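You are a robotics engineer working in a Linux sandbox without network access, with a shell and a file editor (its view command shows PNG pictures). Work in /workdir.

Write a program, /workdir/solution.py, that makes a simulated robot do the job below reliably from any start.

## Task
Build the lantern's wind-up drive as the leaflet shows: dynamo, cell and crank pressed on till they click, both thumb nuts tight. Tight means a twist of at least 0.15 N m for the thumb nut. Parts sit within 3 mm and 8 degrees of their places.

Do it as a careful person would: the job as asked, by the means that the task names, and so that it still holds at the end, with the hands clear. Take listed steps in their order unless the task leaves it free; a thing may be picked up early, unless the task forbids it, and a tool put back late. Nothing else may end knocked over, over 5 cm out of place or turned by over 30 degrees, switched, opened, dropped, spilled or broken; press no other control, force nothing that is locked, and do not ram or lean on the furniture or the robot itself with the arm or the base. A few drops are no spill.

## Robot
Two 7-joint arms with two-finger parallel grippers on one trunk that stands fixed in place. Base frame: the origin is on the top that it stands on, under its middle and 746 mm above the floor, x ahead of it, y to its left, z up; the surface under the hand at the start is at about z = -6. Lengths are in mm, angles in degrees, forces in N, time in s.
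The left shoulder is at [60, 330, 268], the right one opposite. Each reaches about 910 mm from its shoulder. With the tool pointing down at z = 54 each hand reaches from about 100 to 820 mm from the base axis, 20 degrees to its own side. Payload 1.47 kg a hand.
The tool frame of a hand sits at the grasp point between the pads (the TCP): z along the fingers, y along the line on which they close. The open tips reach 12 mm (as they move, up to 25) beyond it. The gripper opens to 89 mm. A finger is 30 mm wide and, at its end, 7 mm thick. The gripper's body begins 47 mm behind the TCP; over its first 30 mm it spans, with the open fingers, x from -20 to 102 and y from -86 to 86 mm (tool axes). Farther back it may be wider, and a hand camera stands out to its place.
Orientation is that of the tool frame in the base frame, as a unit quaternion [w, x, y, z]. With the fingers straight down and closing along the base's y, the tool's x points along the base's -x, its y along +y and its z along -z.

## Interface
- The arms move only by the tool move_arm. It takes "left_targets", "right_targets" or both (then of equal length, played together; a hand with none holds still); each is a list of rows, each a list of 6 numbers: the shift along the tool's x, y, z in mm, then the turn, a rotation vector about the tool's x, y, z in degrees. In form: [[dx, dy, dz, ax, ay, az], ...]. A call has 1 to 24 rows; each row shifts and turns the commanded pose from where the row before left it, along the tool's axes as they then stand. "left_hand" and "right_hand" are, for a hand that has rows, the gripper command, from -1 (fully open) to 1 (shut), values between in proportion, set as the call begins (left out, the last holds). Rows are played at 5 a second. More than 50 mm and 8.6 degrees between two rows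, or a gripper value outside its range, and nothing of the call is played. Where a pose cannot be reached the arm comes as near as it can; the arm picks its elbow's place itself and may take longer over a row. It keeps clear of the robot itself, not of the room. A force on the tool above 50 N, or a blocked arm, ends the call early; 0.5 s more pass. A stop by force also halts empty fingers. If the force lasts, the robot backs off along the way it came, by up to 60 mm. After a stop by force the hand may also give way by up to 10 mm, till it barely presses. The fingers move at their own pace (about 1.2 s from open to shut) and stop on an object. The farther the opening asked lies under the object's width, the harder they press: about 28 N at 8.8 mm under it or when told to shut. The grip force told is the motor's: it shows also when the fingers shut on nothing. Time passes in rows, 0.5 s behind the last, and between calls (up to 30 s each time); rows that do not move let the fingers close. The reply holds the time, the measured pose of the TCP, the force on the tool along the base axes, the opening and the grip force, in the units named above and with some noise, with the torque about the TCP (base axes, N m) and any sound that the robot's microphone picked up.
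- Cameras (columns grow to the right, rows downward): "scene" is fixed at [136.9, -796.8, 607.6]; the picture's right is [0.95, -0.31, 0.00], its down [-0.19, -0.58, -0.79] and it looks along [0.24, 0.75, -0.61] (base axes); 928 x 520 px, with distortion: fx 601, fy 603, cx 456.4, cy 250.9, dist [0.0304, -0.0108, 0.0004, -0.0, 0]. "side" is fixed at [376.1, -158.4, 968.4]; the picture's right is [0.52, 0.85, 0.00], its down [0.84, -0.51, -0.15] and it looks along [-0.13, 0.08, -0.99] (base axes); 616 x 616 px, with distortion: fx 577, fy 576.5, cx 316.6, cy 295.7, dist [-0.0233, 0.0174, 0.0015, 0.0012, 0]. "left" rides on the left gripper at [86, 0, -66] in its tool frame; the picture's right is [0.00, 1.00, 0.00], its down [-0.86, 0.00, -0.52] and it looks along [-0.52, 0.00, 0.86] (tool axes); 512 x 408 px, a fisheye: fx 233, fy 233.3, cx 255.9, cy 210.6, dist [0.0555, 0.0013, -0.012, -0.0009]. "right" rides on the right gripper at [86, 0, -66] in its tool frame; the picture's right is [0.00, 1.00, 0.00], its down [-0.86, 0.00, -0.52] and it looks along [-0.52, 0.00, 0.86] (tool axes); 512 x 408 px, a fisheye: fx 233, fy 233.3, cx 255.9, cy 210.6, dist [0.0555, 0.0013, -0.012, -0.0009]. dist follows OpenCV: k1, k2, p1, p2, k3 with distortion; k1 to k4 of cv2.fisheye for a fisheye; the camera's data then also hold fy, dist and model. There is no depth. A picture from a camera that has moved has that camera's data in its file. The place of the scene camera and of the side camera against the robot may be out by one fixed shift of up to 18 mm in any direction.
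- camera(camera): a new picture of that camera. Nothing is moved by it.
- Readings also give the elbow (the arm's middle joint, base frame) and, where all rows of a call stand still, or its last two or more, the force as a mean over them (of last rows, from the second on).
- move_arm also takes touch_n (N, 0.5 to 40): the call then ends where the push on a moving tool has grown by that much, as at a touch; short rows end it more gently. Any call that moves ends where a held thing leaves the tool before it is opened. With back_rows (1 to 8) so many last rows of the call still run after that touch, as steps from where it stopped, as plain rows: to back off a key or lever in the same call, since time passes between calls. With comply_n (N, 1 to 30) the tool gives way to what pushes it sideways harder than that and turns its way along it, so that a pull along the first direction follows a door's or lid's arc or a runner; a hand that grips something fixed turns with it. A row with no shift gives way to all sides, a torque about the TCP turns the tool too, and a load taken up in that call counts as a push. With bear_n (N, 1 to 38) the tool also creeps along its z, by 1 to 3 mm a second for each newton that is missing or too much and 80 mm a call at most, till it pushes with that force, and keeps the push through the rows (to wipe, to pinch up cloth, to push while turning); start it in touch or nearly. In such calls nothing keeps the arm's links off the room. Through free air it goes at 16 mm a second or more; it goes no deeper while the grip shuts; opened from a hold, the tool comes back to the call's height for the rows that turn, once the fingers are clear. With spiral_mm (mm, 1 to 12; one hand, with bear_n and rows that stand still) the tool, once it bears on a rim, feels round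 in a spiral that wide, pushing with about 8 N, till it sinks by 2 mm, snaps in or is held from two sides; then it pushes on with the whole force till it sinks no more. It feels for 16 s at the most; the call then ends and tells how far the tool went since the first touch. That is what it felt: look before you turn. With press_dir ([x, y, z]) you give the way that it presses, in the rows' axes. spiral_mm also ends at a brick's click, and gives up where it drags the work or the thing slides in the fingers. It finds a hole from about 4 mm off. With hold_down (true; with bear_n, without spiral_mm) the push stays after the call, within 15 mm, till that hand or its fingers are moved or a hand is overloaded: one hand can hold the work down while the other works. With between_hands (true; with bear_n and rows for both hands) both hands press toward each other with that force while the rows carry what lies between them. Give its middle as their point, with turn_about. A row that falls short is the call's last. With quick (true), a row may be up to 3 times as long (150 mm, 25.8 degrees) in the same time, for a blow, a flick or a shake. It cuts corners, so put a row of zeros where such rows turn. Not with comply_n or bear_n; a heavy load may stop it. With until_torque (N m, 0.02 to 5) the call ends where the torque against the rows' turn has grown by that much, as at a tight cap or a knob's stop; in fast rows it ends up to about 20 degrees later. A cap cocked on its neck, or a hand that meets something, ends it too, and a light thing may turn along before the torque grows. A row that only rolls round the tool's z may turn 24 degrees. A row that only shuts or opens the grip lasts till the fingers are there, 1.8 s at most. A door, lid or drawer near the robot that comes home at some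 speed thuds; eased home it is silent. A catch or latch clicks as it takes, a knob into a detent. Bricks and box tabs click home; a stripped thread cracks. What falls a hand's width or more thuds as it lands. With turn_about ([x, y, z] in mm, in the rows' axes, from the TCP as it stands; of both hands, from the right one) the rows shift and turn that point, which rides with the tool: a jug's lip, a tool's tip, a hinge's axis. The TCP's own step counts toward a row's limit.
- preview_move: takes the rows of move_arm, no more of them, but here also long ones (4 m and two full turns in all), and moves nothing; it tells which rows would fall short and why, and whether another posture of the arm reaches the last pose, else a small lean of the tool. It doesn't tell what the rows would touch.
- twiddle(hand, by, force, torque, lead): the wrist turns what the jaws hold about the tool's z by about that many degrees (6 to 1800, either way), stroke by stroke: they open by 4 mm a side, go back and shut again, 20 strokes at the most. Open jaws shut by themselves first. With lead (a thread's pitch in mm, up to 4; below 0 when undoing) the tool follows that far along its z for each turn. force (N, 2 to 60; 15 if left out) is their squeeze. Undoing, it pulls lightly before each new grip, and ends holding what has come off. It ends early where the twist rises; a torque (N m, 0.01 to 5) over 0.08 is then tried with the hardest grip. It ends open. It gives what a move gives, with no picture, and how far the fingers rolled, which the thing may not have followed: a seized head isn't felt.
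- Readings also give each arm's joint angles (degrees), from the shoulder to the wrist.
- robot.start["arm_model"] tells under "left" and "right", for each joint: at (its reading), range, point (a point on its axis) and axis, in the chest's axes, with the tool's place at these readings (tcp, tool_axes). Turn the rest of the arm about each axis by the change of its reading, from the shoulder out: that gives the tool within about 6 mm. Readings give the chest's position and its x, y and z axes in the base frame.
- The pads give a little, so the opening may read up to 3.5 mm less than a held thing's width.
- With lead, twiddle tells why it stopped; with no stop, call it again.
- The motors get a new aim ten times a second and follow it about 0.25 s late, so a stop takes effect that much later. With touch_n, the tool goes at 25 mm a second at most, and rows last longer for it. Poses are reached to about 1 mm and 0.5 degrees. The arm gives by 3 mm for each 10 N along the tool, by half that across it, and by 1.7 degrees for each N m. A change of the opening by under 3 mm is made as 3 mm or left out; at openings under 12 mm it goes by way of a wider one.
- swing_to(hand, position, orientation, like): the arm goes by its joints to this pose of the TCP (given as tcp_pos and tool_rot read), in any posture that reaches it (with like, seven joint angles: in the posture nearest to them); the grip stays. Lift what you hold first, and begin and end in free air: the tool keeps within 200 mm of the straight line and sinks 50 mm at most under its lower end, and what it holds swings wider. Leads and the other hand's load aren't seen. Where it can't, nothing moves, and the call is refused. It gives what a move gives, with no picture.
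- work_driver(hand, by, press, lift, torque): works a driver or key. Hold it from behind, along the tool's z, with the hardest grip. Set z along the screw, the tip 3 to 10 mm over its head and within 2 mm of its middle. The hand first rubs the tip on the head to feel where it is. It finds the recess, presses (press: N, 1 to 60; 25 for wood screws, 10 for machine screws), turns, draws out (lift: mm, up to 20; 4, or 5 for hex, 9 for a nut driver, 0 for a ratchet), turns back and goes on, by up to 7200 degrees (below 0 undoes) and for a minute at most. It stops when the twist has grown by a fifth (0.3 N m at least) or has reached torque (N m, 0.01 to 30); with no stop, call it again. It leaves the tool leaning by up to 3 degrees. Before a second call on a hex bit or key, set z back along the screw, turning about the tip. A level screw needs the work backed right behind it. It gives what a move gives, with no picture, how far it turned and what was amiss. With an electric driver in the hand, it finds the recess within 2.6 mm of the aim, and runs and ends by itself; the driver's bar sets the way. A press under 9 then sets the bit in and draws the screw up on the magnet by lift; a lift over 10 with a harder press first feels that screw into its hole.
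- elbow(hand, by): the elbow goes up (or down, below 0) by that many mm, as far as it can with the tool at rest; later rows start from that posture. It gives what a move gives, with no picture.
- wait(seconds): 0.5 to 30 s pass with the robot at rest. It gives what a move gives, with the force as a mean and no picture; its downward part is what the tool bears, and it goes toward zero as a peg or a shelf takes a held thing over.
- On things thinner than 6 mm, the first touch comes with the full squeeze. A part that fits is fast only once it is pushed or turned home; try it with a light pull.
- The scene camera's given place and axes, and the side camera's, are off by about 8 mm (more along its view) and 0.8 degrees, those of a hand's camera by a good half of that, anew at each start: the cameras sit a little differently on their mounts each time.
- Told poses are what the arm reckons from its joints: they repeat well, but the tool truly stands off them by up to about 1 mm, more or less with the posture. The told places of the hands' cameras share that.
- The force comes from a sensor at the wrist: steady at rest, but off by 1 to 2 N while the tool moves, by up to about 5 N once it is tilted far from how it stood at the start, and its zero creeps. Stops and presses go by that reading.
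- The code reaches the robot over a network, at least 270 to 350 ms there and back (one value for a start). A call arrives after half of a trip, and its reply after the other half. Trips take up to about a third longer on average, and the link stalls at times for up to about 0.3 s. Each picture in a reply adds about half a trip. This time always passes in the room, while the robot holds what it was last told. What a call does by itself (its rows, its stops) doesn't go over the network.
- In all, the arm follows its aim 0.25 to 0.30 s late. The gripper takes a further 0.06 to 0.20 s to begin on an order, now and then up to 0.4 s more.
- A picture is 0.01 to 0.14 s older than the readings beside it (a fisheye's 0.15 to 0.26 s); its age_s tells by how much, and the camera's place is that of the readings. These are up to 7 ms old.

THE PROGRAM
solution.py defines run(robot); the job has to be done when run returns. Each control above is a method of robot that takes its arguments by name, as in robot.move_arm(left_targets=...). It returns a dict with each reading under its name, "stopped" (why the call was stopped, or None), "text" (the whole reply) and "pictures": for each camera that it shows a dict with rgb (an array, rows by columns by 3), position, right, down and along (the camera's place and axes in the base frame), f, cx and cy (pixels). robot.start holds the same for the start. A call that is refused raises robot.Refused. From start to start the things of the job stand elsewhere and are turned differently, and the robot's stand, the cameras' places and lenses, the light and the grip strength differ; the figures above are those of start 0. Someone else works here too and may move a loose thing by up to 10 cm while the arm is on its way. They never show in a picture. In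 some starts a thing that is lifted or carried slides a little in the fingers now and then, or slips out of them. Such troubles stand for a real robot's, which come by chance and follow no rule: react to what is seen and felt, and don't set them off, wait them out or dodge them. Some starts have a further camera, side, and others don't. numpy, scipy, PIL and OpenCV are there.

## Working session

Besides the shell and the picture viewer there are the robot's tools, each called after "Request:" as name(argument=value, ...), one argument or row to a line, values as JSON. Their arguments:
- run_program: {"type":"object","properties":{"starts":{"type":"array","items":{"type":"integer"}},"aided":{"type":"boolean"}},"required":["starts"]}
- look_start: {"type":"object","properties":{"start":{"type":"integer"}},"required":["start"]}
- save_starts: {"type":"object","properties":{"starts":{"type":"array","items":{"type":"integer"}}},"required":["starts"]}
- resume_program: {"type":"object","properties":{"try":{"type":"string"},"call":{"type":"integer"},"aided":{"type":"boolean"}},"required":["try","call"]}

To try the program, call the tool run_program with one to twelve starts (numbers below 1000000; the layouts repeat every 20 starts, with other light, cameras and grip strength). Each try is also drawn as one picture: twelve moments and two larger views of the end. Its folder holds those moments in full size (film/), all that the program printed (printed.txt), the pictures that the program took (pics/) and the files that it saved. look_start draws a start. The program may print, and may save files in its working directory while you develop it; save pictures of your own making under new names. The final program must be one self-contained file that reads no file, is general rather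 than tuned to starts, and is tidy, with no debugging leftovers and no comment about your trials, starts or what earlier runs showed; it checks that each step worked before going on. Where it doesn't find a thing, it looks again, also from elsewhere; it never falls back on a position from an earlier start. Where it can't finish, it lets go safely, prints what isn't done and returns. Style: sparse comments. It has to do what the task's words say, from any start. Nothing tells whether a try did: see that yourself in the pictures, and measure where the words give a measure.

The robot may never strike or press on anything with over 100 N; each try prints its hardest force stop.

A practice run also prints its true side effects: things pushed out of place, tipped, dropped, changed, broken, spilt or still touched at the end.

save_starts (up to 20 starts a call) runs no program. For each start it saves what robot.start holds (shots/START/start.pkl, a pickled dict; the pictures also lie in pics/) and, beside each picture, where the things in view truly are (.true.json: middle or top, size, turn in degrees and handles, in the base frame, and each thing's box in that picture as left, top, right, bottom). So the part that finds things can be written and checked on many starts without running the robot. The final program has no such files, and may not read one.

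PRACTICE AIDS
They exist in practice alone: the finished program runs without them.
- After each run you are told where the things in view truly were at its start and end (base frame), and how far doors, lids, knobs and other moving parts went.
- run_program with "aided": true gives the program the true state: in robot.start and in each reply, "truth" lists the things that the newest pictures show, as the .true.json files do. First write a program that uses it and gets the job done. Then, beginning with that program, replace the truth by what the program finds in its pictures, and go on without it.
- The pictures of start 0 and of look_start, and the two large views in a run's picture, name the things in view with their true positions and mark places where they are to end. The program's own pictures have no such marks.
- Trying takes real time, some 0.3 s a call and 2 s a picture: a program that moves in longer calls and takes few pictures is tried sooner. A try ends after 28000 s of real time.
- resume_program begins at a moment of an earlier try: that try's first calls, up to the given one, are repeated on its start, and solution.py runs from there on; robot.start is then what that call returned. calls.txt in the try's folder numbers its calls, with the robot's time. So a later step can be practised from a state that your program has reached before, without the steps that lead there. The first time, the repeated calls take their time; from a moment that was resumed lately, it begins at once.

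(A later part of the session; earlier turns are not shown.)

```bash
cd /workdir && cat src/a_geom.py src/b_kit.py src/c_arm.py
```

```text
import contextlib
import functools
import itertools

import cv2
import numpy as np
from scipy import ndimage
from scipy.spatial.transform import Rotation as Rot

X, Y, Z = np.eye(3)
HANDS = ("left", "right")


# ---------------------------------------------------------------- geometry

def unit(v):
    v = np.asarray(v, float)
    return v / (np.linalg.norm(v, axis=-1, keepdims=True) + 1e-12)


def norm(v):
    return np.linalg.norm(v, axis=-1)


def wrap(deg):
    return (deg + 180.0) % 360.0 - 180.0


def shift(*v):
    T = np.eye(4)
    T[:3, 3] = v[0] if len(v) == 1 else v
    return T


def spin(vec):
    T = np.eye(4)
    T[:3, :3] = cv2.Rodrigues(np.radians(np.asarray(vec, float)))[0]
    return T


def turn(axis, deg):
    return spin(unit(axis) * deg)


def inv(T):
    out = np.eye(4)
    out[:3, :3] = T[:3, :3].T
    out[:3, 3] = -T[:3, 3] @ T[:3, :3]
    return out


def apply(T, P):
    return np.asarray(P, float) @ T[:3, :3].T + T[:3, 3]


def about(point, T):
    return shift(point) @ T @ shift(-np.asarray(point))


def placed(T, point):
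    out = T.copy()
    out[:3, 3] = point
    return out


def rotvec(T):
    return Rot.from_matrix(T[:3, :3]).as_rotvec(degrees=True)


def heading(v):
    return float(np.degrees(np.arctan2(v[1], v[0])))


def angle(a, b):
    return float(np.degrees(np.arccos(np.clip(unit(a) @ unit(b), -1, 1))))


def align(a, b):
    axis = np.cross(a, b)
    if norm(axis) < 1e-9:
        axis = np.cross(a, [0.6, 0.8, 0.1])
    return turn(axis, angle(a, b))


def blend(A, B, s):
    return placed(A @ spin(s * rotvec(inv(A) @ B)), A[:3, 3] * (1 - s) + B[:3, 3] * s)


def directions(n):
    z, a = np.linspace(1, -1, n), np.arange(n) * np.pi * (3 - np.sqrt(5))
    return np.stack([np.sqrt(1 - z * z) * np.cos(a), np.sqrt(1 - z * z) * np.sin(a), z], 1)


class Shape:
    """Upright cylinders (x, y, r, z0, z1), boxes (x0, x1, y0, y1, z0, z1) and drawn circles (x, y, r, z)."""

    def __init__(self, cyls=(), boxes=(), circles=()):
        self.cyls = np.array(cyls, float).reshape(-1, 5)
        self.boxes = np.array(boxes, float).reshape(-1, 3, 2)
        self.circles = np.array(circles, float).reshape(-1, 4)

    def distances(self, P):
        out = []
        P = P[..., None, :]
        if len(self.cyls):
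            x, y, r, z0, z1 = self.cyls.T
            a = np.hypot(P[..., 0] - x, P[..., 1] - y) - r
            b = np.maximum(z0 - P[..., 2], P[..., 2] - z1)
            out.append(np.hypot(np.maximum(a, 0), np.maximum(b, 0)) + np.minimum(np.maximum(a, b), 0))
        if len(self.boxes):
            d = np.maximum(self.boxes[:, :, 0] - P, P - self.boxes[:, :, 1])
            out.append(norm(np.maximum(d, 0)) + np.minimum(d.max(-1), 0))
        return np.concatenate(out, -1)

    def distance(self, P):
        return self.distances(P).min(-1)

    def hits(self, eye, rays, grow=0.0):
        """Ray parameter of the first hit; inf for a miss."""
        d = np.where(np.abs(rays) < 1e-9, 1e-9, rays)[:, None, :]
        near, far = [], []
        if len(self.cyls):
            x, y, r, z0, z1 = self.cyls.T
            ox, oy = eye[0] - x, eye[1] - y
            a = d[..., 0] ** 2 + d[..., 1] ** 2
            b = d[..., 0] * ox + d[..., 1] * oy
            disc = b * b - a * (ox * ox + oy * oy - (r + grow) ** 2)
            root = np.sqrt(np.maximum(disc, 0))
            t0, t1 = (z0 - grow - eye[2]) / d[..., 2], (z1 + grow - eye[2]) / d[..., 2]
            near.append(np.maximum((-b - root) / a, np.minimum(t0, t1)))
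            far.append(np.where(disc > 0, np.minimum((root - b) / a, np.maximum(t0, t1)), -1))
        if len(self.boxes):
            t0, t1 = (self.boxes[:, :, 0] - grow - eye) / d, (self.boxes[:, :, 1] + grow - eye) / d
            near.append(np.minimum(t0, t1).max(-1))
            far.append(np.maximum(t0, t1).min(-1))
        near, far = np.hstack(near), np.hstack(far)
        return np.where((far > near) & (far > 0), near, np.inf).min(1)

    def edges(self, eye, step):
        """Points and tangents of the edges and outlines seen from eye."""
        pts, tan = [], []

        def line(a, b):
            n = max(2, int(norm(b - a) / step))
            pts.append(a + (b - a) * ((np.arange(n) + 0.5) / n)[:, None])
            tan.append(np.tile(unit(b - a), (n, 1)))

        rims = [(x, y, r, z) for x, y, r, z0, z1 in self.cyls for z in (z0, z1)]
        for x, y, r, z in rims + list(self.circles):
            a = np.linspace(0, 2 * np.pi, max(10, int(2 * np.pi * r / step)), endpoint=False)
            pts.append(np.stack([x + r * np.cos(a), y + r * np.sin(a), z + 0 * a], 1))
            tan.append(np.stack([-np.sin(a), np.cos(a), 0 * a], 1))
        for x, y, r, z0, z1 in self.cyls:
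            far = np.hypot(eye[0] - x, eye[1] - y)
            for side in (-1, 1) if far > 1.5 * r else ():
                a = np.arctan2(eye[1] - y, eye[0] - x) + side * np.arccos(r / far)
                foot = np.array([x + r * np.cos(a), y + r * np.sin(a), z0])
                line(foot, foot + Z * (z1 - z0))
        for box in self.boxes:
            corners = np.array(list(itertools.product(*box)))
            for i, bit in itertools.product(range(8), (1, 2, 4)):
                if not i & bit:
                    line(corners[i], corners[i | bit])
        pts, tan = np.vstack(pts), np.vstack(tan)
        seen = self.hits(eye, pts - eye, -0.05) > 1
        return pts[seen], tan[seen]

    def surface(self, step):
        def span(a, b):
            return np.linspace(a, b, max(2, int(np.ceil((b - a) / step)) + 1))

        def ring(r):
            a = np.linspace(0, 2 * np.pi, max(6, int(2 * np.pi * r / step)) if r else 1, endpoint=False)
            return np.stack([r * np.cos(a), r * np.sin(a), 0 * a], 1)

        pts = []
        for x, y, r, z0, z1 in self.cyls:
            pts += [ring(r) + [x, y, z] for z in span(z0, z1)]
            pts += [ring(inner) + [x, y, z] for inner in span(0, r)[:-1] for z in (z0, z1)]
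        for box, axis, side in itertools.product(self.boxes, range(3), (0, 1)):
            grid = [box[i, side:side + 1] if i == axis else span(*box[i]) for i in range(3)]
            pts.append(np.stack(np.meshgrid(*grid), -1).reshape(-1, 3))
        pts = np.vstack(pts)
        return pts[self.distance(pts) > -0.1]


# ---------------------------------------------------------------- pictures

def sample(img, uv):
    flat = np.ascontiguousarray(uv, np.float32).reshape(-1, 2)
    rows = np.pad(flat, ((0, -len(flat) % 256 + 256), (0, 0))).reshape(-1, 256, 2)
    out = cv2.remap(img, rows, None, cv2.INTER_LINEAR)
    return out.reshape((-1,) + img.shape[2:])[:len(flat)].reshape(uv.shape[:-1] + img.shape[2:])


class Lens:
    def __init__(self, pic):
        self.f = np.array([pic["f"], pic["fy"]])
        self.c = np.array([pic["cx"], pic["cy"]])
        self.k = np.array(pic["dist"])
        self.size = pic["rgb"].shape[:2]

    def bend(self, t):
        t2, k = t * t, self.k
        return 1 + t2 * (k[0] + t2 * (k[1] + t2 * (k[2] + t2 * k[3])))

    def project(self, P):
        r = np.hypot(P[..., 0], P[..., 1]) + 1e-9
        t = np.minimum(np.arctan2(r, P[..., 2]), 1.5)
        return P[..., :2] * (t * self.bend(t) / r)[..., None] * self.f + self.c

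    def rays(self, uv):
        xy = (np.asarray(uv, float) - self.c) / self.f
        t = r = np.clip(norm(xy), 1e-9, 1.4)
        for _ in range(6):
            t = r / self.bend(t)
        return np.concatenate([unit(xy) * np.sin(t)[..., None], np.cos(t)[..., None]], -1)


def told_pose(pic):
    T = shift(pic["position"])
    T[:3, :3] = Rot.from_matrix(np.stack([pic["right"], pic["down"], pic["along"]], 1)).as_matrix()
    return T


# ---------------------------------------------------------------- the kit
# Frame axes: x along the gear train towards the crank, y towards the leaflet, z up from the board.

FLOOR, POST_TOP, STUD_TOP, POST_X = 6.0, 61.5, 76.0, 90.0
BOSSES = ((-22.5, 29.0), (10.0, 39.0), (42.5, 49.0))
FRAME = Shape(
    [(s * POST_X, 0, 8, FLOOR, POST_TOP) for s in (-1, 1)]
    + [(s * POST_X, 0, 3, POST_TOP, STUD_TOP) for s in (-1, 1)]
    + [(x, 0, 5.6, FLOOR, top) for x, top in BOSSES]
    + [(-55, 0, 17.2, FLOOR, 12), (-60, -34, 12, FLOOR, 16)],
    [(-106, 106, -50, 50, 0, FLOOR), (-106, 106, -50, -48, 0, 8.5), (-106, 106, 48, 50, 0, 8.5)],
    [(x, 0, 3.2, top) for x, top in BOSSES] + [(-55, 0, 14.8, 12), (-60, -34, 9.6, 16)])
BOARD_DEPTH = 9.0
BOARD = Shape(boxes=[(-260, 260, -200, 330, -BOARD_DEPTH, 0)])
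BUSHES = [(x, -140.0) for x in (-125, -170, -215)]
PLATE_REST = (25.0, -140.0, 12.0)
HOLDERS = Shape([(x, y, 10, 0, 20) for x, y in BUSHES], [(x - 4, x + 4, -165, -115, 0, 12) for x in (-45, 95)],
                [(x, y, 4, 20) for x, y in BUSHES])
LEAFLET = Shape(boxes=[(-212, 212, 0, 8, 0, 325)])
LEAFLET_PLACE = shift(0, 132, 0) @ turn(X, -35)


class Kind:
    """A sort of part. The hold is its width, the height of the finger tips on it, and that of a slanted grip."""

    def __init__(self, name, shape, paints, hold, rough=0.0):
        self.name, self.shape, self.paints, self.rough = name, shape, paints, rough
        self.width, self.tips, self.waist = hold
        self.colour = max(paints, key=lambda paint: paint != "steel")
        self.points = shape.surface(3.0)
        self.height = self.points[:, 2].max()
        self.middle = np.round(self.points.min(0) + self.points.max(0)) / 2
        self.radius = norm(self.points - self.middle).max()
        self.round = not len(shape.boxes)
        self.area = np.mean([len(P) * area for P, _, area in map(self.faces, 400 * directions(12))])
        self.attitudes = [align(Z, way) for way in directions(140)] if self.round else [
            turn(Z, yaw) @ turn(Y, pitch) @ turn(X, roll)
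            for yaw, pitch, roll in itertools.product(range(0, 360, 18), (-16, 0, 16), range(0, 360, 30))]

    def faces(self, eye):
        """Evenly spaced points as seen from eye, the piece each lies on, and the area each stands for."""
        steps = np.linspace(-self.radius, self.radius, 17)
        grid = np.stack(np.meshgrid(steps, steps, [0.0]), -1).reshape(-1, 3)
        rays = apply(align(Z, self.middle - eye), grid) + self.middle - eye
        far = self.shape.hits(eye, rays)
        P = eye + rays[np.isfinite(far)] * far[np.isfinite(far), None]
        return P, self.shape.distances(P).argmin(1), (steps[1] - steps[0]) ** 2


WHEEL = (0, 0, 25, 0, 8)
GEAR = Shape([WHEEL, (0, 0, 7.6, 8, 19)], circles=[(0, 0, 3, 0), (0, 0, 3, 19)])
YELLOW = Kind("yellow gear", GEAR, ("yellow",) * 2, (49, 1.8, 4), 0.9)
BLUE = Kind("blue gear", GEAR, ("blue",) * 2, (49, 1.8, 4), 0.9)
WHITE = Kind("white gear", Shape([WHEEL, (0, 0, 5.5, 8, 30), (0, 0, 4, 30, 38)]), ("white",) * 3, (49, 1.8, 4), 0.9)
DYNAMO = Kind("dynamo", Shape([(0, 0, 13.8, 0, 20), (0, 0, 8, 23.5, 32)]), ("steel", "brass"), (28, 11, 16))
CELL = Kind("cell", Shape([(0, 0, 9, 0, 33.6), (0, 0, 7, 33.6, 34)]), ("green", "steel"), (18, 21, 26))
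NUT = Kind("thumb nut", Shape([(0, 0, 12, 0, 10.6)], circles=[(0, 0, 3.3, 0), (0, 0, 3.3, 10.6)]), ("brass",),
           (23.5, 2.5, 8))
CRANK = Kind("crank", Shape([(0, 0, 10, 0, 15.5), (36, 0, 7, 6, 27.5)], [(8, 39.5, -6, 6, 0, 6)], [(0, 0, 4, 0)]),
             ("black",) * 3, (20, 3, 13))
AXLE = Kind("axle", Shape([(0, 0, 3, 0, 65.6)]), ("steel",), (6, 46, 48))
PLATE_HOLES = ((-POST_X, 3.5), (BOSSES[0][0], 3.5), (BOSSES[1][0], 3.5), (BOSSES[2][0], 6.5), (POST_X, 3.5))
PLATE = Kind("top plate", Shape(boxes=[(-102.3, 102.3, -15, 15, 0, 5)],
                                circles=[(x, 0, r, z) for x, r in PLATE_HOLES for z in (0, 5)]), ("steel",), (30, -1, 2.5))


class Seat:
    """Where a part belongs on the frame, and the height at which it starts to slide on."""

    def __init__(self, kind, place, entry, clicks=False):
        self.kind, self.pose, self.depth, self.clicks = kind, shift(*place), entry - place[2], clicks


AXLE_TOP, SHAFT_TOP, PLATE_TOP = FLOOR + 66, BOSSES[2][1] + 38, POST_TOP + 5
SEATS = [
    Seat(DYNAMO, (-55, 0, FLOOR), 12, clicks=True),
    Seat(CELL, (-60, -34, FLOOR), 16, clicks=True),
    *(Seat(AXLE, (x, 0, FLOOR), top) for x, top in BOSSES),
    *(Seat(kind, (x, 0, top), AXLE_TOP) for kind, (x, top) in zip((YELLOW, BLUE, WHITE), BOSSES)),
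    Seat(PLATE, (0, 0, POST_TOP), STUD_TOP),
    *(Seat(NUT, (x, 0, PLATE_TOP), STUD_TOP) for x in (-POST_X, POST_X)),
    Seat(CRANK, (BOSSES[2][0], 0, SHAFT_TOP - 8), SHAFT_TOP, clicks=True),
]


# ---------------------------------------------------------------- arms

DOWN = turn(Y, 180)
FULL_OPEN = 88.8
STILL = [0.0] * 6


class Trouble(Exception):
    pass


def tip_reach(opening):
    """How far the finger tips stand beyond the TCP."""
    return np.sqrt(55.0 ** 2 - (opening / 2 - 9) ** 2) - 29.9


class Chain:
    def __init__(self, model, chest):
        self.at = np.array(model["at"])
        self.low, self.high = np.array(model["range"]).T
        self.points = apply(chest, model["point"])
        self.axes = unit(model["axis"]) @ chest[:3, :3].T
        tool = shift(model["tcp"])
        tool[:3, :3] = Rot.from_matrix(np.transpose(model["tool_axes"])).as_matrix()
        self.tool = chest @ tool

    def forward(self, q):
        turns = Rot.from_rotvec(self.axes * np.radians(q - self.at)[:, None]).as_matrix()
        T, points, axes = np.eye(4), np.zeros((7, 3)), np.zeros((7, 3))
        for i in range(7):
            points[i], axes[i] = T[:3, :3] @ self.points[i] + T[:3, 3], T[:3, :3] @ self.axes[i]
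            T[:3, :3] = T[:3, :3] @ turns[i]
            T[:3, 3] = points[i] - T[:3, :3] @ self.points[i]
        return T @ self.tool, points, axes

    def solve(self, T, seed):
        """Joint angles for T that keep the seed's upper-arm roll, or None."""
        q = np.array(seed, float)
        for _ in range(25):
            now, points, axes = self.forward(q)
            err = np.r_[(T[:3, 3] - now[:3, 3]) / 300, np.radians(rotvec(T @ inv(now)))]
            if np.abs(err).max() < 2e-4:
                return q
            J = np.hstack([np.cross(axes, now[:3, 3] - points) / 300, axes]).T
            J[:, 2] = 0
            dq = np.degrees(J.T @ np.linalg.solve(J @ J.T + 1e-3 * np.eye(6), err))
            q += dq * min(1, 35 / np.abs(dq[:6]).max())
        return None

    def margin(self, q):
        return np.minimum(q - self.low, self.high - q)

    def postures(self, T):
        way = heading(apply(T, [0, 0, -250]) - self.points[0]) * np.sign(self.axes[0, 2])
        for upper, roll, bend in ((0, 0, 60), (25, -155, -45), (-25, 155, -45)):
            q = np.array([way, 0, upper, 125, roll, bend, 0], float)
            q[6] = heading((inv(self.forward(q)[0]) @ T)[:3, 0]) * np.sign(self.axes[6] @ self.tool[:3, 2])
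            q = self.solve(T, q)
            if q is not None:
                q[[0, 4, 6]] = wrap(q[[0, 4, 6]])
                if self.margin(q).min() > 3:
                    yield q


def rows_between(A, B, step):
    way, twist = B[:3, 3] - A[:3, 3], rotvec(inv(A) @ B)
    n = int(np.ceil(max(norm(way) / step, norm(twist) / 8) - 1e-4))
    return [np.r_[way @ (A @ spin(twist * i / n))[:3, :3], twist] / n for i in range(n)]


class Arm:
    def __init__(self, robot, name, readings):
        self.robot, self.name, self.readings = robot, name, readings
        chest = shift(readings["chest position"])
        chest[:3, :3] = np.transpose(readings["chest axes"])
        self.chain = Chain(readings["arm_model"][name], chest)
        self.aim = self.pose
        self.load = None
        self.planted = np.zeros((0, 4))

    def read(self, key):
        return np.array(self.readings[f"{self.name}_{key}"], float)

    @property
    def pose(self):
        T = shift(self.read("tcp_pos"))
        T[:3, :3] = Rot.from_quat(np.roll(self.read("tool_rot"), -1)).as_matrix()
        return T

    @property
    def joints(self):
        return self.read("joint angles")

    @property
    def opening(self):
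        return float(self.read("opening"))

    @property
    def force(self):
        return self.read("ft_force")

    def call(self, control, **args):
        reply = getattr(self.robot, control)(**args)
        self.readings.update(reply)
        return reply

    def play(self, rows, opening=None, **options):
        options[self.name + "_targets"] = [[float(v) for v in row] for row in rows]
        if opening is not None:
            options[self.name + "_hand"] = float(np.clip(1 - 2 * opening / FULL_OPEN, -1, 1))
        return self.call("move_arm", **options)

    def grip(self, opening):
        return self.play([STILL], opening)

    def rest(self, seconds=0.5):
        return self.call("wait", seconds=seconds)

    def is_at(self, T, mm=3.0):
        return norm(self.pose[:3, 3] - T[:3, 3]) < mm and norm(rotvec(inv(self.pose) @ T)) < 2

    def follow(self, poses, step=35.0, **options):
        """Play rows through the poses. Returns why it stopped, or None."""
        rows, last = [], self.aim
        for i, T in enumerate(poses):
            ahead = inv(last) @ poses[min(i + 1, len(poses) - 1)]
            if 0 < i < len(poses) - 1 and norm(ahead[:3, 3]) < step and norm(rotvec(ahead)) < 8:
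                continue
            rows, last = rows + rows_between(last, T, step), T
        stopped = None
        for batch in np.array_split(rows, -(-len(rows) // 24)) if rows else ():
            stopped = self.play(batch, **options)["stopped"]
            if stopped:
                break
        self.aim = last.copy() if self.is_at(last, 2.0) and not stopped else self.pose
        return stopped

    def reach(self, poses, step=35.0, **options):
        stopped = self.follow(poses, step, **options)
        if not stopped and not self.is_at(poses[-1], 2.0) and self.is_at(poses[-1], 15.0):
            stopped = self.follow(poses[-1:], step, **options)
        if stopped or not self.is_at(poses[-1]):
            raise Trouble(stopped or f"the {self.name} arm fell short")

    def steer(self, T, step=5.0, **options):
        """Go by the measured pose, which takes up what the joints lag."""
        self.aim = self.pose
        return self.follow([T], step, **options)

    def rise(self, mm):
        self.follow([shift(0, 0, mm) @ self.aim], 12.0)

    def swing(self, T, q):
        try:
            self.call("swing_to", hand=self.name, position=T[:3, 3].tolist(), like=q.tolist(),
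                      orientation=np.roll(Rot.from_matrix(T[:3, :3]).as_quat(), 1).tolist())
        except self.robot.Refused as why:
            raise Trouble(f"the {self.name} arm cannot swing there: {why}")
        self.aim = T.copy() if self.is_at(T, 2.0) else self.pose
```

```bash
cd /workdir && cat src/d_plan.py src/h_grasp.py
```

```text
# ---------------------------------------------------------------- free ways

CAMERA_AT = np.array([86.0, 0.0, -66.0])
TOOL_Z_IN_CAMERA = np.array([0.0, -0.52, 0.86])


def finger_boxes(opening):
    half, tip, boxes = opening / 2, tip_reach(opening), []
    for x, y0, y1, z0, z1 in ((15, 0, 7, -40, 0), (10, 0, 11, -40, -14), (15, 0, 22, -55, -32), (15, 0, 42, -95, -47)):
        boxes += [(-x, x, half + y0, half + y1, tip + z0, tip + z1), (-x, x, -half - y1, -half - y0, tip + z0, tip + z1)]
    return boxes


@functools.lru_cache(maxsize=None)
def hand_shape(*openings):
    body = [(-24, 24, -52, 52, -85, -47), (-33, 33, -52, 52, -150, -85), (66, 104, -20, 20, -95, -50),
            (20, 80, -10, 10, -140, -70)]
    shape = Shape([(0, 0, 40, -190, -125), (0, 0, 52, -290, -170)], body + sum(map(finger_boxes, openings), []))
    shape.corners = shape.surface(45.0)
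    return shape


def arm_balls(chain, q):
    """The column, the links and the wrist as spheres (x, y, z, r)."""
    T, at, _ = chain.forward(q)
    runs = ((at[0] * [1, 1, 0], at[0] * [1, 1, 0.45], 3, 56), (at[0] * [1, 1, 0.75], at[0], 2, 84),
            (at[0], at[3], 5, 62), (at[3], at[4], 6, 52), (at[4], apply(T, [0, 0, -247]), 2, 50))
    return T, np.vstack([np.c_[np.linspace(a, b, n), np.full(n, r)] for a, b, n, r in runs])


MAST = np.array([(0, 0, z, r) for z, r in ((10, 58), (45, 58), (80, 55))] + [(-30, 0, z, 40) for z in range(120, 700, 50)])


def ball_gap(a, b):
    return (norm(a[:, None, :3] - b[None, :, :3]) - a[:, None, 3] - b[None, :, 3]).min()


class Space:
    """What a hand has to keep clear of."""

    def __init__(self, board, points):
        self.board, self.points = board, points
        self.to_board, self.to_leaflet = inv(board), inv(board @ LEAFLET_PLACE)

    def height(self, P):
        P = apply(self.to_board, P)
        return np.minimum(BOARD.distance(P), P[..., 2] + BOARD_DEPTH)

    def leaflet_gap(self, P):
        P = apply(self.to_leaflet, P)
        P[..., 1] = np.minimum(P[..., 1], 0)
        return LEAFLET.distance(P)

    def gap(self, shape, outline, T):
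        """Least distance of a shape from the things, and from the ground."""
        P = apply(inv(T), self.points)
        P = P[((P > outline.min(0) - 20) & (P < outline.max(0) + 20)).all(1)]
        outline = apply(T, outline)
        things = shape.distance(P).min() if len(P) else 20.0
        return min(things, 20.0, self.leaflet_gap(outline).min() - 4), self.height(outline).min()

    def hand_gap(self, T, *openings):
        shape = hand_shape(*(int(round(w)) for w in openings))
        return self.gap(shape, shape.corners, T)


class Mover:
    def __init__(self, robot):
        readings = dict(robot.start)
        self.robot = robot
        self.arms = {name: Arm(robot, name, readings) for name in HANDS}

    def other(self, arm):
        return self.arms[HANDS[arm.name == "left"]]

    def body_gap(self, arm, q, space):
        T, balls = arm_balls(arm.chain, q)
        corners = apply(T, hand_shape(60).corners)
        hand = np.c_[corners, np.zeros(len(corners))]
        moving = np.vstack([hand, balls[-5:]])
        fixed = np.vstack([balls[:5], balls[:5] * [1, -1, 1, 1], MAST, self.other(arm).planted])
        links = balls[7:]
        room = np.minimum(space.leaflet_gap(links[:, :3]), space.height(links[:, :3]) - 50) - links[:, 3] - 15
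        return min(ball_gap(moving, fixed), ball_gap(hand, balls[5:13]), room.min())

    def strain(self, arm, q, space):
        """How awkward a posture is; inf if it cannot be had."""
        margin = arm.chain.margin(q)
        gap = self.body_gap(arm, q, space) if margin.min() > 2 else -1
        if gap < 0:
            return np.inf
        tight = np.maximum(1 - margin / [15, 15, 15, 10, 10, 15, 25], 0) ** 2
        straight = max(1 - abs(q[5]) / 25, 0) + max(1 - (q[3] - 25) / 25, 0)
        return 3 * tight.sum() + 3 * max(1 - gap / 35, 0) ** 2 + 3 * straight + 2 * (q[5] < 0) + abs(q[4]) / 150

    def posture(self, arm, poses, space):
        """The easiest posture at the first pose from which the others follow: (strain, joints)."""
        best = (np.inf, None)
        if norm(apply(poses[0], [0, 0, -247]) - arm.chain.points[0]) > 725:
            return best
        for first in arm.chain.postures(poses[0]):
            q, cost = first, self.strain(arm, first, space)
            for T in poses[1:]:
                after = arm.chain.solve(T, q) if np.isfinite(cost) else None
                if after is None or np.abs(after - q).max() > 60:
                    cost = np.inf
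                    break
                q, cost = after, max(cost, self.strain(arm, after, space))
            if cost < best[0]:
                best = (cost, first)
            if best[0] < 3:
                break
        return best

    def path_gap(self, arm, T, space):
        gap = min(space.hand_gap(T, arm.opening))
        if arm.load:
            kind, held = arm.load
            gap = min(gap, *space.gap(kind.shape, kind.points, T @ held))
        return gap

    def joint_path(self, arm, qa, qb):
        way = norm(arm.chain.forward(qa)[0][:3, 3] - arm.chain.forward(qb)[0][:3, 3])
        return np.linspace(qa, qb, int(max(np.abs(qb - qa).max() / 5, way / 15)) + 2)

    def route(self, arm, goal, q, space):
        """Tool poses up, across and down to the goal, at the lowest height that is clear."""
        start, chain = arm.pose, arm.chain
        flip = abs(q[4] - arm.joints[4]) > 100 or q[5] * arm.joints[5] < 0
        lowest = space.board[2, 3] + 190 if flip else min(start[2, 3], goal[2, 3])
        for level in lowest + np.arange(0, 260, 25):
            A, B = (shift(0, 0, max(level - T[2, 3], 0)) @ T for T in (start, goal))
            qa, qb = chain.solve(A, arm.joints), chain.solve(B, q)
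            if qa is None or qb is None:
                continue
            joints = self.joint_path(arm, qa, qb)
            across = [chain.forward(j)[0] for j in joints]
            need = min(12, self.path_gap(arm, A, space) - 1, self.path_gap(arm, B, space) - 1)
            if need < 5 or any(self.path_gap(arm, T, space) < need for T in across):
                continue
            if any(self.path_gap(arm, blend(B, goal, s), space) < 1 for s in (0.25, 0.5, 0.75)):
                continue
            if self.body_gap(arm, qb, space) < -3:
                continue
            if flip or all(self.body_gap(arm, j, space) > -8 for j in joints[1:-1:2]):
                return A, across[1:-1], B, qb, flip
        raise Trouble(f"no free way for the {arm.name} arm")

    def travel(self, arm, goal, q, space):
        A, across, B, qb, flip = self.route(arm, goal, q, space)
        arm.reach([A] if flip else [A] + across + [B])
        elbows = [arm.chain.forward(j)[1][3] for j in (arm.joints, qb)]
        if flip or np.abs(arm.joints - qb).max() > 25 or norm(elbows[0] - elbows[1]) > 35:
            arm.swing(B, qb)
        arm.reach([goal])

    def park(self, arm, space):
        side = np.sign(arm.chain.points[0][1])
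        goal = shift(290, side * 560, 270) @ turn(Z, side * 135) @ DOWN
        if not arm.is_at(goal):
            self.travel(arm, goal, self.posture(arm, [goal], space)[1], space)

    def go(self, arm, goal, space, q=None):
        if q is None:
            q = self.posture(arm, [goal], space)[1]
        if q is None:
            raise Trouble(f"out of the {arm.name} arm's reach")
        if not len(self.other(arm).planted):
            self.park(self.other(arm), space)
        self.travel(arm, goal, q, space)

    def view_poses(self, arm, point, size, seen, solids, wanted):
        """Upright tool poses whose camera sees the point, the most telling first."""
        tilt, way, far, yaw = np.array(list(itertools.product(
            np.radians([12, 28, 42]), np.radians(np.arange(0, 360, 30)), (135, 175, 240), np.arange(0, 360, 30)))).T
        far = far * max(size / 40, 1)
        back = np.stack([np.sin(tilt) * np.cos(way), np.sin(tilt) * np.sin(way), np.cos(tilt)], 1)
        yaw = yaw + heading(-arm.pose[:3, 0])
        ahead = np.stack([np.cos(np.radians(yaw)), np.sin(np.radians(yaw)), 0 * yaw], 1)
        tcp = point + back * far[:, None] + ahead * CAMERA_AT[0] + Z * CAMERA_AT[2]
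        half = np.degrees(size / far)
        pitch = np.degrees(np.arctan2(-(back * ahead).sum(1), back[:, 2]))
        aside = np.degrees(np.arcsin(np.abs(np.cross(back, ahead)[:, 2])))
        top = np.where(aside + half < arm.opening / 5, 60, 40)
        cost = far / 60 + aside / 40 + norm(tcp - arm.pose[:3, 3]) / 400 + np.abs(wrap(yaw - yaw[0])) / 150
        cost += 3 * np.maximum(1 - (norm(tcp[:, :2] - arm.chain.points[0][:2]) - 200) / 60, 0)
        cost += 100 * ((pitch + half > top) | (pitch - half < -14 + aside ** 2 / 120))
        cost += np.abs(tilt - 0.5) * 2 if size < 60 else 4 * tilt
        for eye in seen:
            cost += 4 * np.maximum(1 - np.degrees(np.arccos(np.minimum(back @ unit(eye - point), 1))) / 45, 0)
        if wanted is not None:
            cost += 6 * (0.7 - back @ wanted)
        for shape, T in solids:
            cost += 5 * (np.abs(shape.hits(apply(inv(T), point), back @ T[:3, :3], 3.0) - 130) < 125)
        return [(cost[i], shift(tcp[i]) @ turn(Z, yaw[i]) @ DOWN) for i in np.argsort(cost)[:300] if cost[i] < 50]

    def go_see(self, arm, point, size, space, seen=(), solids=(), wanted=None):
        found = []
        for cost, T in self.view_poses(arm, point, size, seen, solids, wanted):
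            if len(found) > 3 and cost > min(f[0] for f in found):
                break
            if min(space.hand_gap(T, arm.opening)) > 14:
                strain, q = self.posture(arm, [T], space)
                if q is not None:
                    found.append((cost + strain + 2 * (q[5] < 0) + abs(q[6] - arm.joints[6]) / 200, T, q))
        for _, T, q in sorted(found, key=lambda f: f[0])[:4]:
            try:
                return self.go(arm, T, space, q)
            except Trouble:
                continue
        raise Trouble(f"the {arm.name} camera cannot get there")


# ---------------------------------------------------------------- grasps

class Grasp:
    """A tool pose in a part's axes, with the place between the pads that it closes on."""

    def __init__(self, cost, tool, point, width):
        self.cost, self.tool, self.point, self.width = cost, tool, point, width


class Stance:
    """How an arm stands over a tool pose: posture, finger opening and the height it comes down from."""

    def __init__(self, cost, joints=None, opening=None, rise=None):
        self.cost, self.joints, self.opening, self.rise = cost, joints, opening, rise


class Plan:
    def __init__(self, arm, grasp, pick, place, goal, direct, extra=0.0):
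        self.arm, self.grasp, self.pick, self.place, self.goal, self.direct = arm, grasp, pick, place, goal, direct
        self.cost = grasp.cost + pick.cost + place.cost + extra


def top_grasps(thing):
    kind = thing.kind
    level = heading(thing.pose[2, :3]) if kind.round and thing.tilt > 1 else 0
    for yaw, higher in itertools.product(range(0, 360, 15 if kind.round else 180), (0, 1.2, 2.6)):
        tool = shift(0, 0, kind.tips + higher + tip_reach(kind.width)) @ turn(Z, level + yaw) @ DOWN
        slope = abs((thing.pose @ tool)[2, 1])
        yield Grasp(12 * slope + higher, tool, Z * min(kind.tips + 5, kind.height), kind.width)


def slanted_grasps(thing, space):
    """Grasps with the pads upright and the hand leaning about them, each as deep as the ground allows."""
    kind, pose = thing.kind, thing.pose
    if kind is CRANK:
        holds = [(X, [16.5, 0, kind.waist], 53), (Z, [0, 0, 7.7], 15.5), (Y, [0, 0, 9], 20)]
    elif kind is PLATE:
        holds = [(Y, kind.middle, 30), (Z, kind.middle, 5)]
    else:
        across = turn(Z, heading(pose[2, :3]))[:3, 1]
        holds = [(across, [0, 0, kind.waist], kind.width), (Z, kind.middle, kind.height)]
    for (axis, point, width), sign in itertools.product(holds, (1, -1)):
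        y = sign * pose[:3, :3] @ axis
        if abs(y[2]) > 0.55:
            continue
        R = np.eye(4)
        x = unit(np.cross(Z, y))
        R[:3, :3] = np.stack([x, y, np.cross(x, y)], 1)
        pads = Shape(boxes=finger_boxes(width)[:2] + finger_boxes(width + 8)[:2]).surface(8.0)
        for lean, aside in itertools.product((0, -20, 20, -33, 33, -45, 45, -57, 57, -66, 66), range(-10, 11, 2)):
            tool = placed(R @ turn(Y, lean), apply(pose, point)) @ shift(-aside, 0, -tip_reach(width))
            depths = np.arange(1.5, 12.1, 0.5)
            depths = depths[space.height(apply(tool, pads + depths[:, None, None] * Z)).min(1) > 1.2]
            if len(depths):
                cost = 10 * abs(y[2]) + 12 / min(depths[-1], 15 - abs(aside)) + (lean / 60) ** 4 - 1
                yield Grasp(cost, inv(pose) @ tool @ shift(0, 0, depths[-1]), np.array(point, float), width)


def stand_ups(thing, grasp):
    """Attitudes in which the grasp can set the part down, with the height it falls from: (cost, pose, fall)."""
    kind, tool = thing.kind, thing.pose @ grasp.tool
    y = unit(tool[:3, 1] * [1, 1, 0])
    level = placed(align(tool[:3, 1], y) @ thing.pose, 0)
    tilt = heading([level[2, 2], np.cross(Z, level[:3, 2]) @ y])
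    if abs(grasp.tool[2, 1]) > 0.5:
        ways = [(20.0, align(level[:3, 0], level[:3, 0] * [1, 1, 0]) @ level if not kind.round else level)]
    else:
        topple = np.degrees(np.arctan2(kind.width, kind.height))
        lefts = [(0, 0.0), (0.3 * topple, 50 / topple), (0.6 * topple, 130 / topple)] + [(90, 20.0)] * (abs(tilt) > 60)
        ways = [(cost, turn(y, np.sign(tilt) * left - tilt) @ level) for left, cost in lefts]
    corners = hand_shape(int(grasp.width), int(grasp.width) + 10).corners
    for cost, T in ways:
        T = shift(*-apply(T, kind.middle)[:2], -apply(T, kind.points)[:, 2].min()) @ T
        lean = angle((T @ grasp.tool)[:3, 2], -Z)
        fall = max(1.6 - apply(T @ grasp.tool, corners)[:, 2].min(), 0)
        if lean < 72 and fall < 9:
            yield cost + 0.5 * fall + (lean / 60) ** 4, T, fall


class Planner(Scene):
    def stance(self, arm, T, width, space, slacks, rise):
        for slack in slacks:
            gaps = np.array([space.hand_gap(shift(0, 0, up) @ T, width, width + slack) for up in np.linspace(0, rise, 4)])
            if gaps[:, 0].min() > 0.8 and gaps[:, 1].min() > 0.9:
                strain, joints = self.posture(arm, [shift(0, 0, rise) @ T, T], space)
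                cost = strain + 0.4 * (slacks[0] - slack) + 0.4 * max(6 - gaps[:, 0].min(), 0)
                return Stance(cost, joints, width + slack, rise)
        return Stance(np.inf)

    def pick_stance(self, arm, thing, grasp, space):
        T = thing.pose @ grasp.tool
        low = apply(T, hand_shape(int(grasp.width)).corners)[:, 2].min()
        rise = apply(thing.pose, thing.kind.points)[:, 2].max() - low + 12
        return self.stance(arm, T, grasp.width, space, (14, 9, 5), rise)

    def clear_height(self, kind, T, space):
        return next(up for up in range(8, 400, 2) if space.gap(kind.shape, kind.points, shift(0, 0, up - 8) @ T)[0] > 1.5
                    and space.gap(kind.shape, kind.points, shift(0, 0, up) @ T)[0] > 1.5)

    def direct_plan(self, arm, thing, seat):
        kind, space, plans = thing.kind, self.space(thing), []
        rise = max(self.clear_height(kind, self.frame @ seat.pose, space), seat.depth + 9)

        @functools.lru_cache(maxsize=None)
        def at_seat(yaw, height):
            T = self.frame @ seat.pose @ shift(0, 0, height) @ turn(Z, yaw) @ DOWN
            return self.stance(arm, T, kind.width, space, (9, 6), rise), T

        for grasp in sorted(top_grasps(thing), key=lambda grasp: grasp.cost):
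            if plans and grasp.cost > min(plan.cost - plan.place.cost for plan in plans):
                break
            pick = self.pick_stance(arm, thing, grasp, space)
            if pick.joints is None:
                continue
            for yaw in range(0, 360, 15) if kind.round else [round(heading(-grasp.tool[:3, 0]))]:
                place, T = at_seat(yaw, grasp.tool[2, 3])
                if place.joints is not None:
                    swivel = abs(place.joints[6] - pick.joints[6]) / 300
                    plans.append(Plan(arm, grasp, pick, place, T @ inv(grasp.tool), True, swivel))
        return plans

    def free_spots(self, thing, space):
        spots = apply(self.board, list(itertools.product(range(-215, 216, 43), range(-160, 81, 40), [0])))
        room = np.array([norm(space.points[:, :2] - spot[:2]).min() for spot in spots]) - thing.kind.radius
        cost = np.maximum(45 - room, 0) / 10 + norm(spots - thing.centre) / 400
        return [(cost[i], spots[i]) for i in np.argsort(cost)[:8] if room[i] > 8]

    def regrasp_plan(self, arm, thing):
        """Ways to stand the part up on a free spot of the board."""
        space, plans, picks = self.space(thing), [], {}
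        spots = self.free_spots(thing, space)
        grasps = top_grasps(thing) if thing.tilt < 5 else slanted_grasps(thing, space)
        ways = [(grasp.cost + cost, grasp, T, fall) for grasp in grasps for cost, T, fall in stand_ups(thing, grasp)]
        tried = 0
        for cost, grasp, T, fall in sorted(ways, key=lambda way: way[0]):
            best = min([plan.cost for plan in plans] + [np.inf])
            if cost + 1.5 > best or tried > 12:
                break
            if grasp not in picks:
                picks[grasp] = self.pick_stance(arm, thing, grasp, space)
            if cost + picks[grasp].cost + 1.5 >= best:
                continue
            tried += 1
            for far, spot in spots:
                if cost + picks[grasp].cost + far + 1 > min([plan.cost for plan in plans] + [np.inf]):
                    break
                for yaw in range(0, 360, 30):
                    goal = shift(spot + fall * Z) @ turn(Z, yaw) @ T
                    place = self.stance(arm, goal @ grasp.tool, grasp.width, space, (10,), thing.kind.height + 15)
                    if place.joints is not None:
                        swivel = np.abs(place.joints - picks[grasp].joints).max() / 150
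                        plans.append(Plan(arm, grasp, picks[grasp], place, goal, False, cost - grasp.cost + far + swivel))
        return plans

    def plan(self, thing, seat, arms, direct=True):
        for planner in (lambda arm: self.direct_plan(arm, thing, seat) if direct and thing.tilt < 33 else [],
                        lambda arm: self.regrasp_plan(arm, thing)):
            plans = []
            for rank, arm in enumerate(arms):
                plans += [(plan.cost + rank, plan) for plan in planner(arm)]
                if plans and min(plans, key=lambda p: p[0])[1].pick.cost < 2.5:
                    break
            if plans:
                return min(plans, key=lambda p: p[0])[1]
        raise Trouble(f"no way to take hold of the {thing.kind.name}")
```

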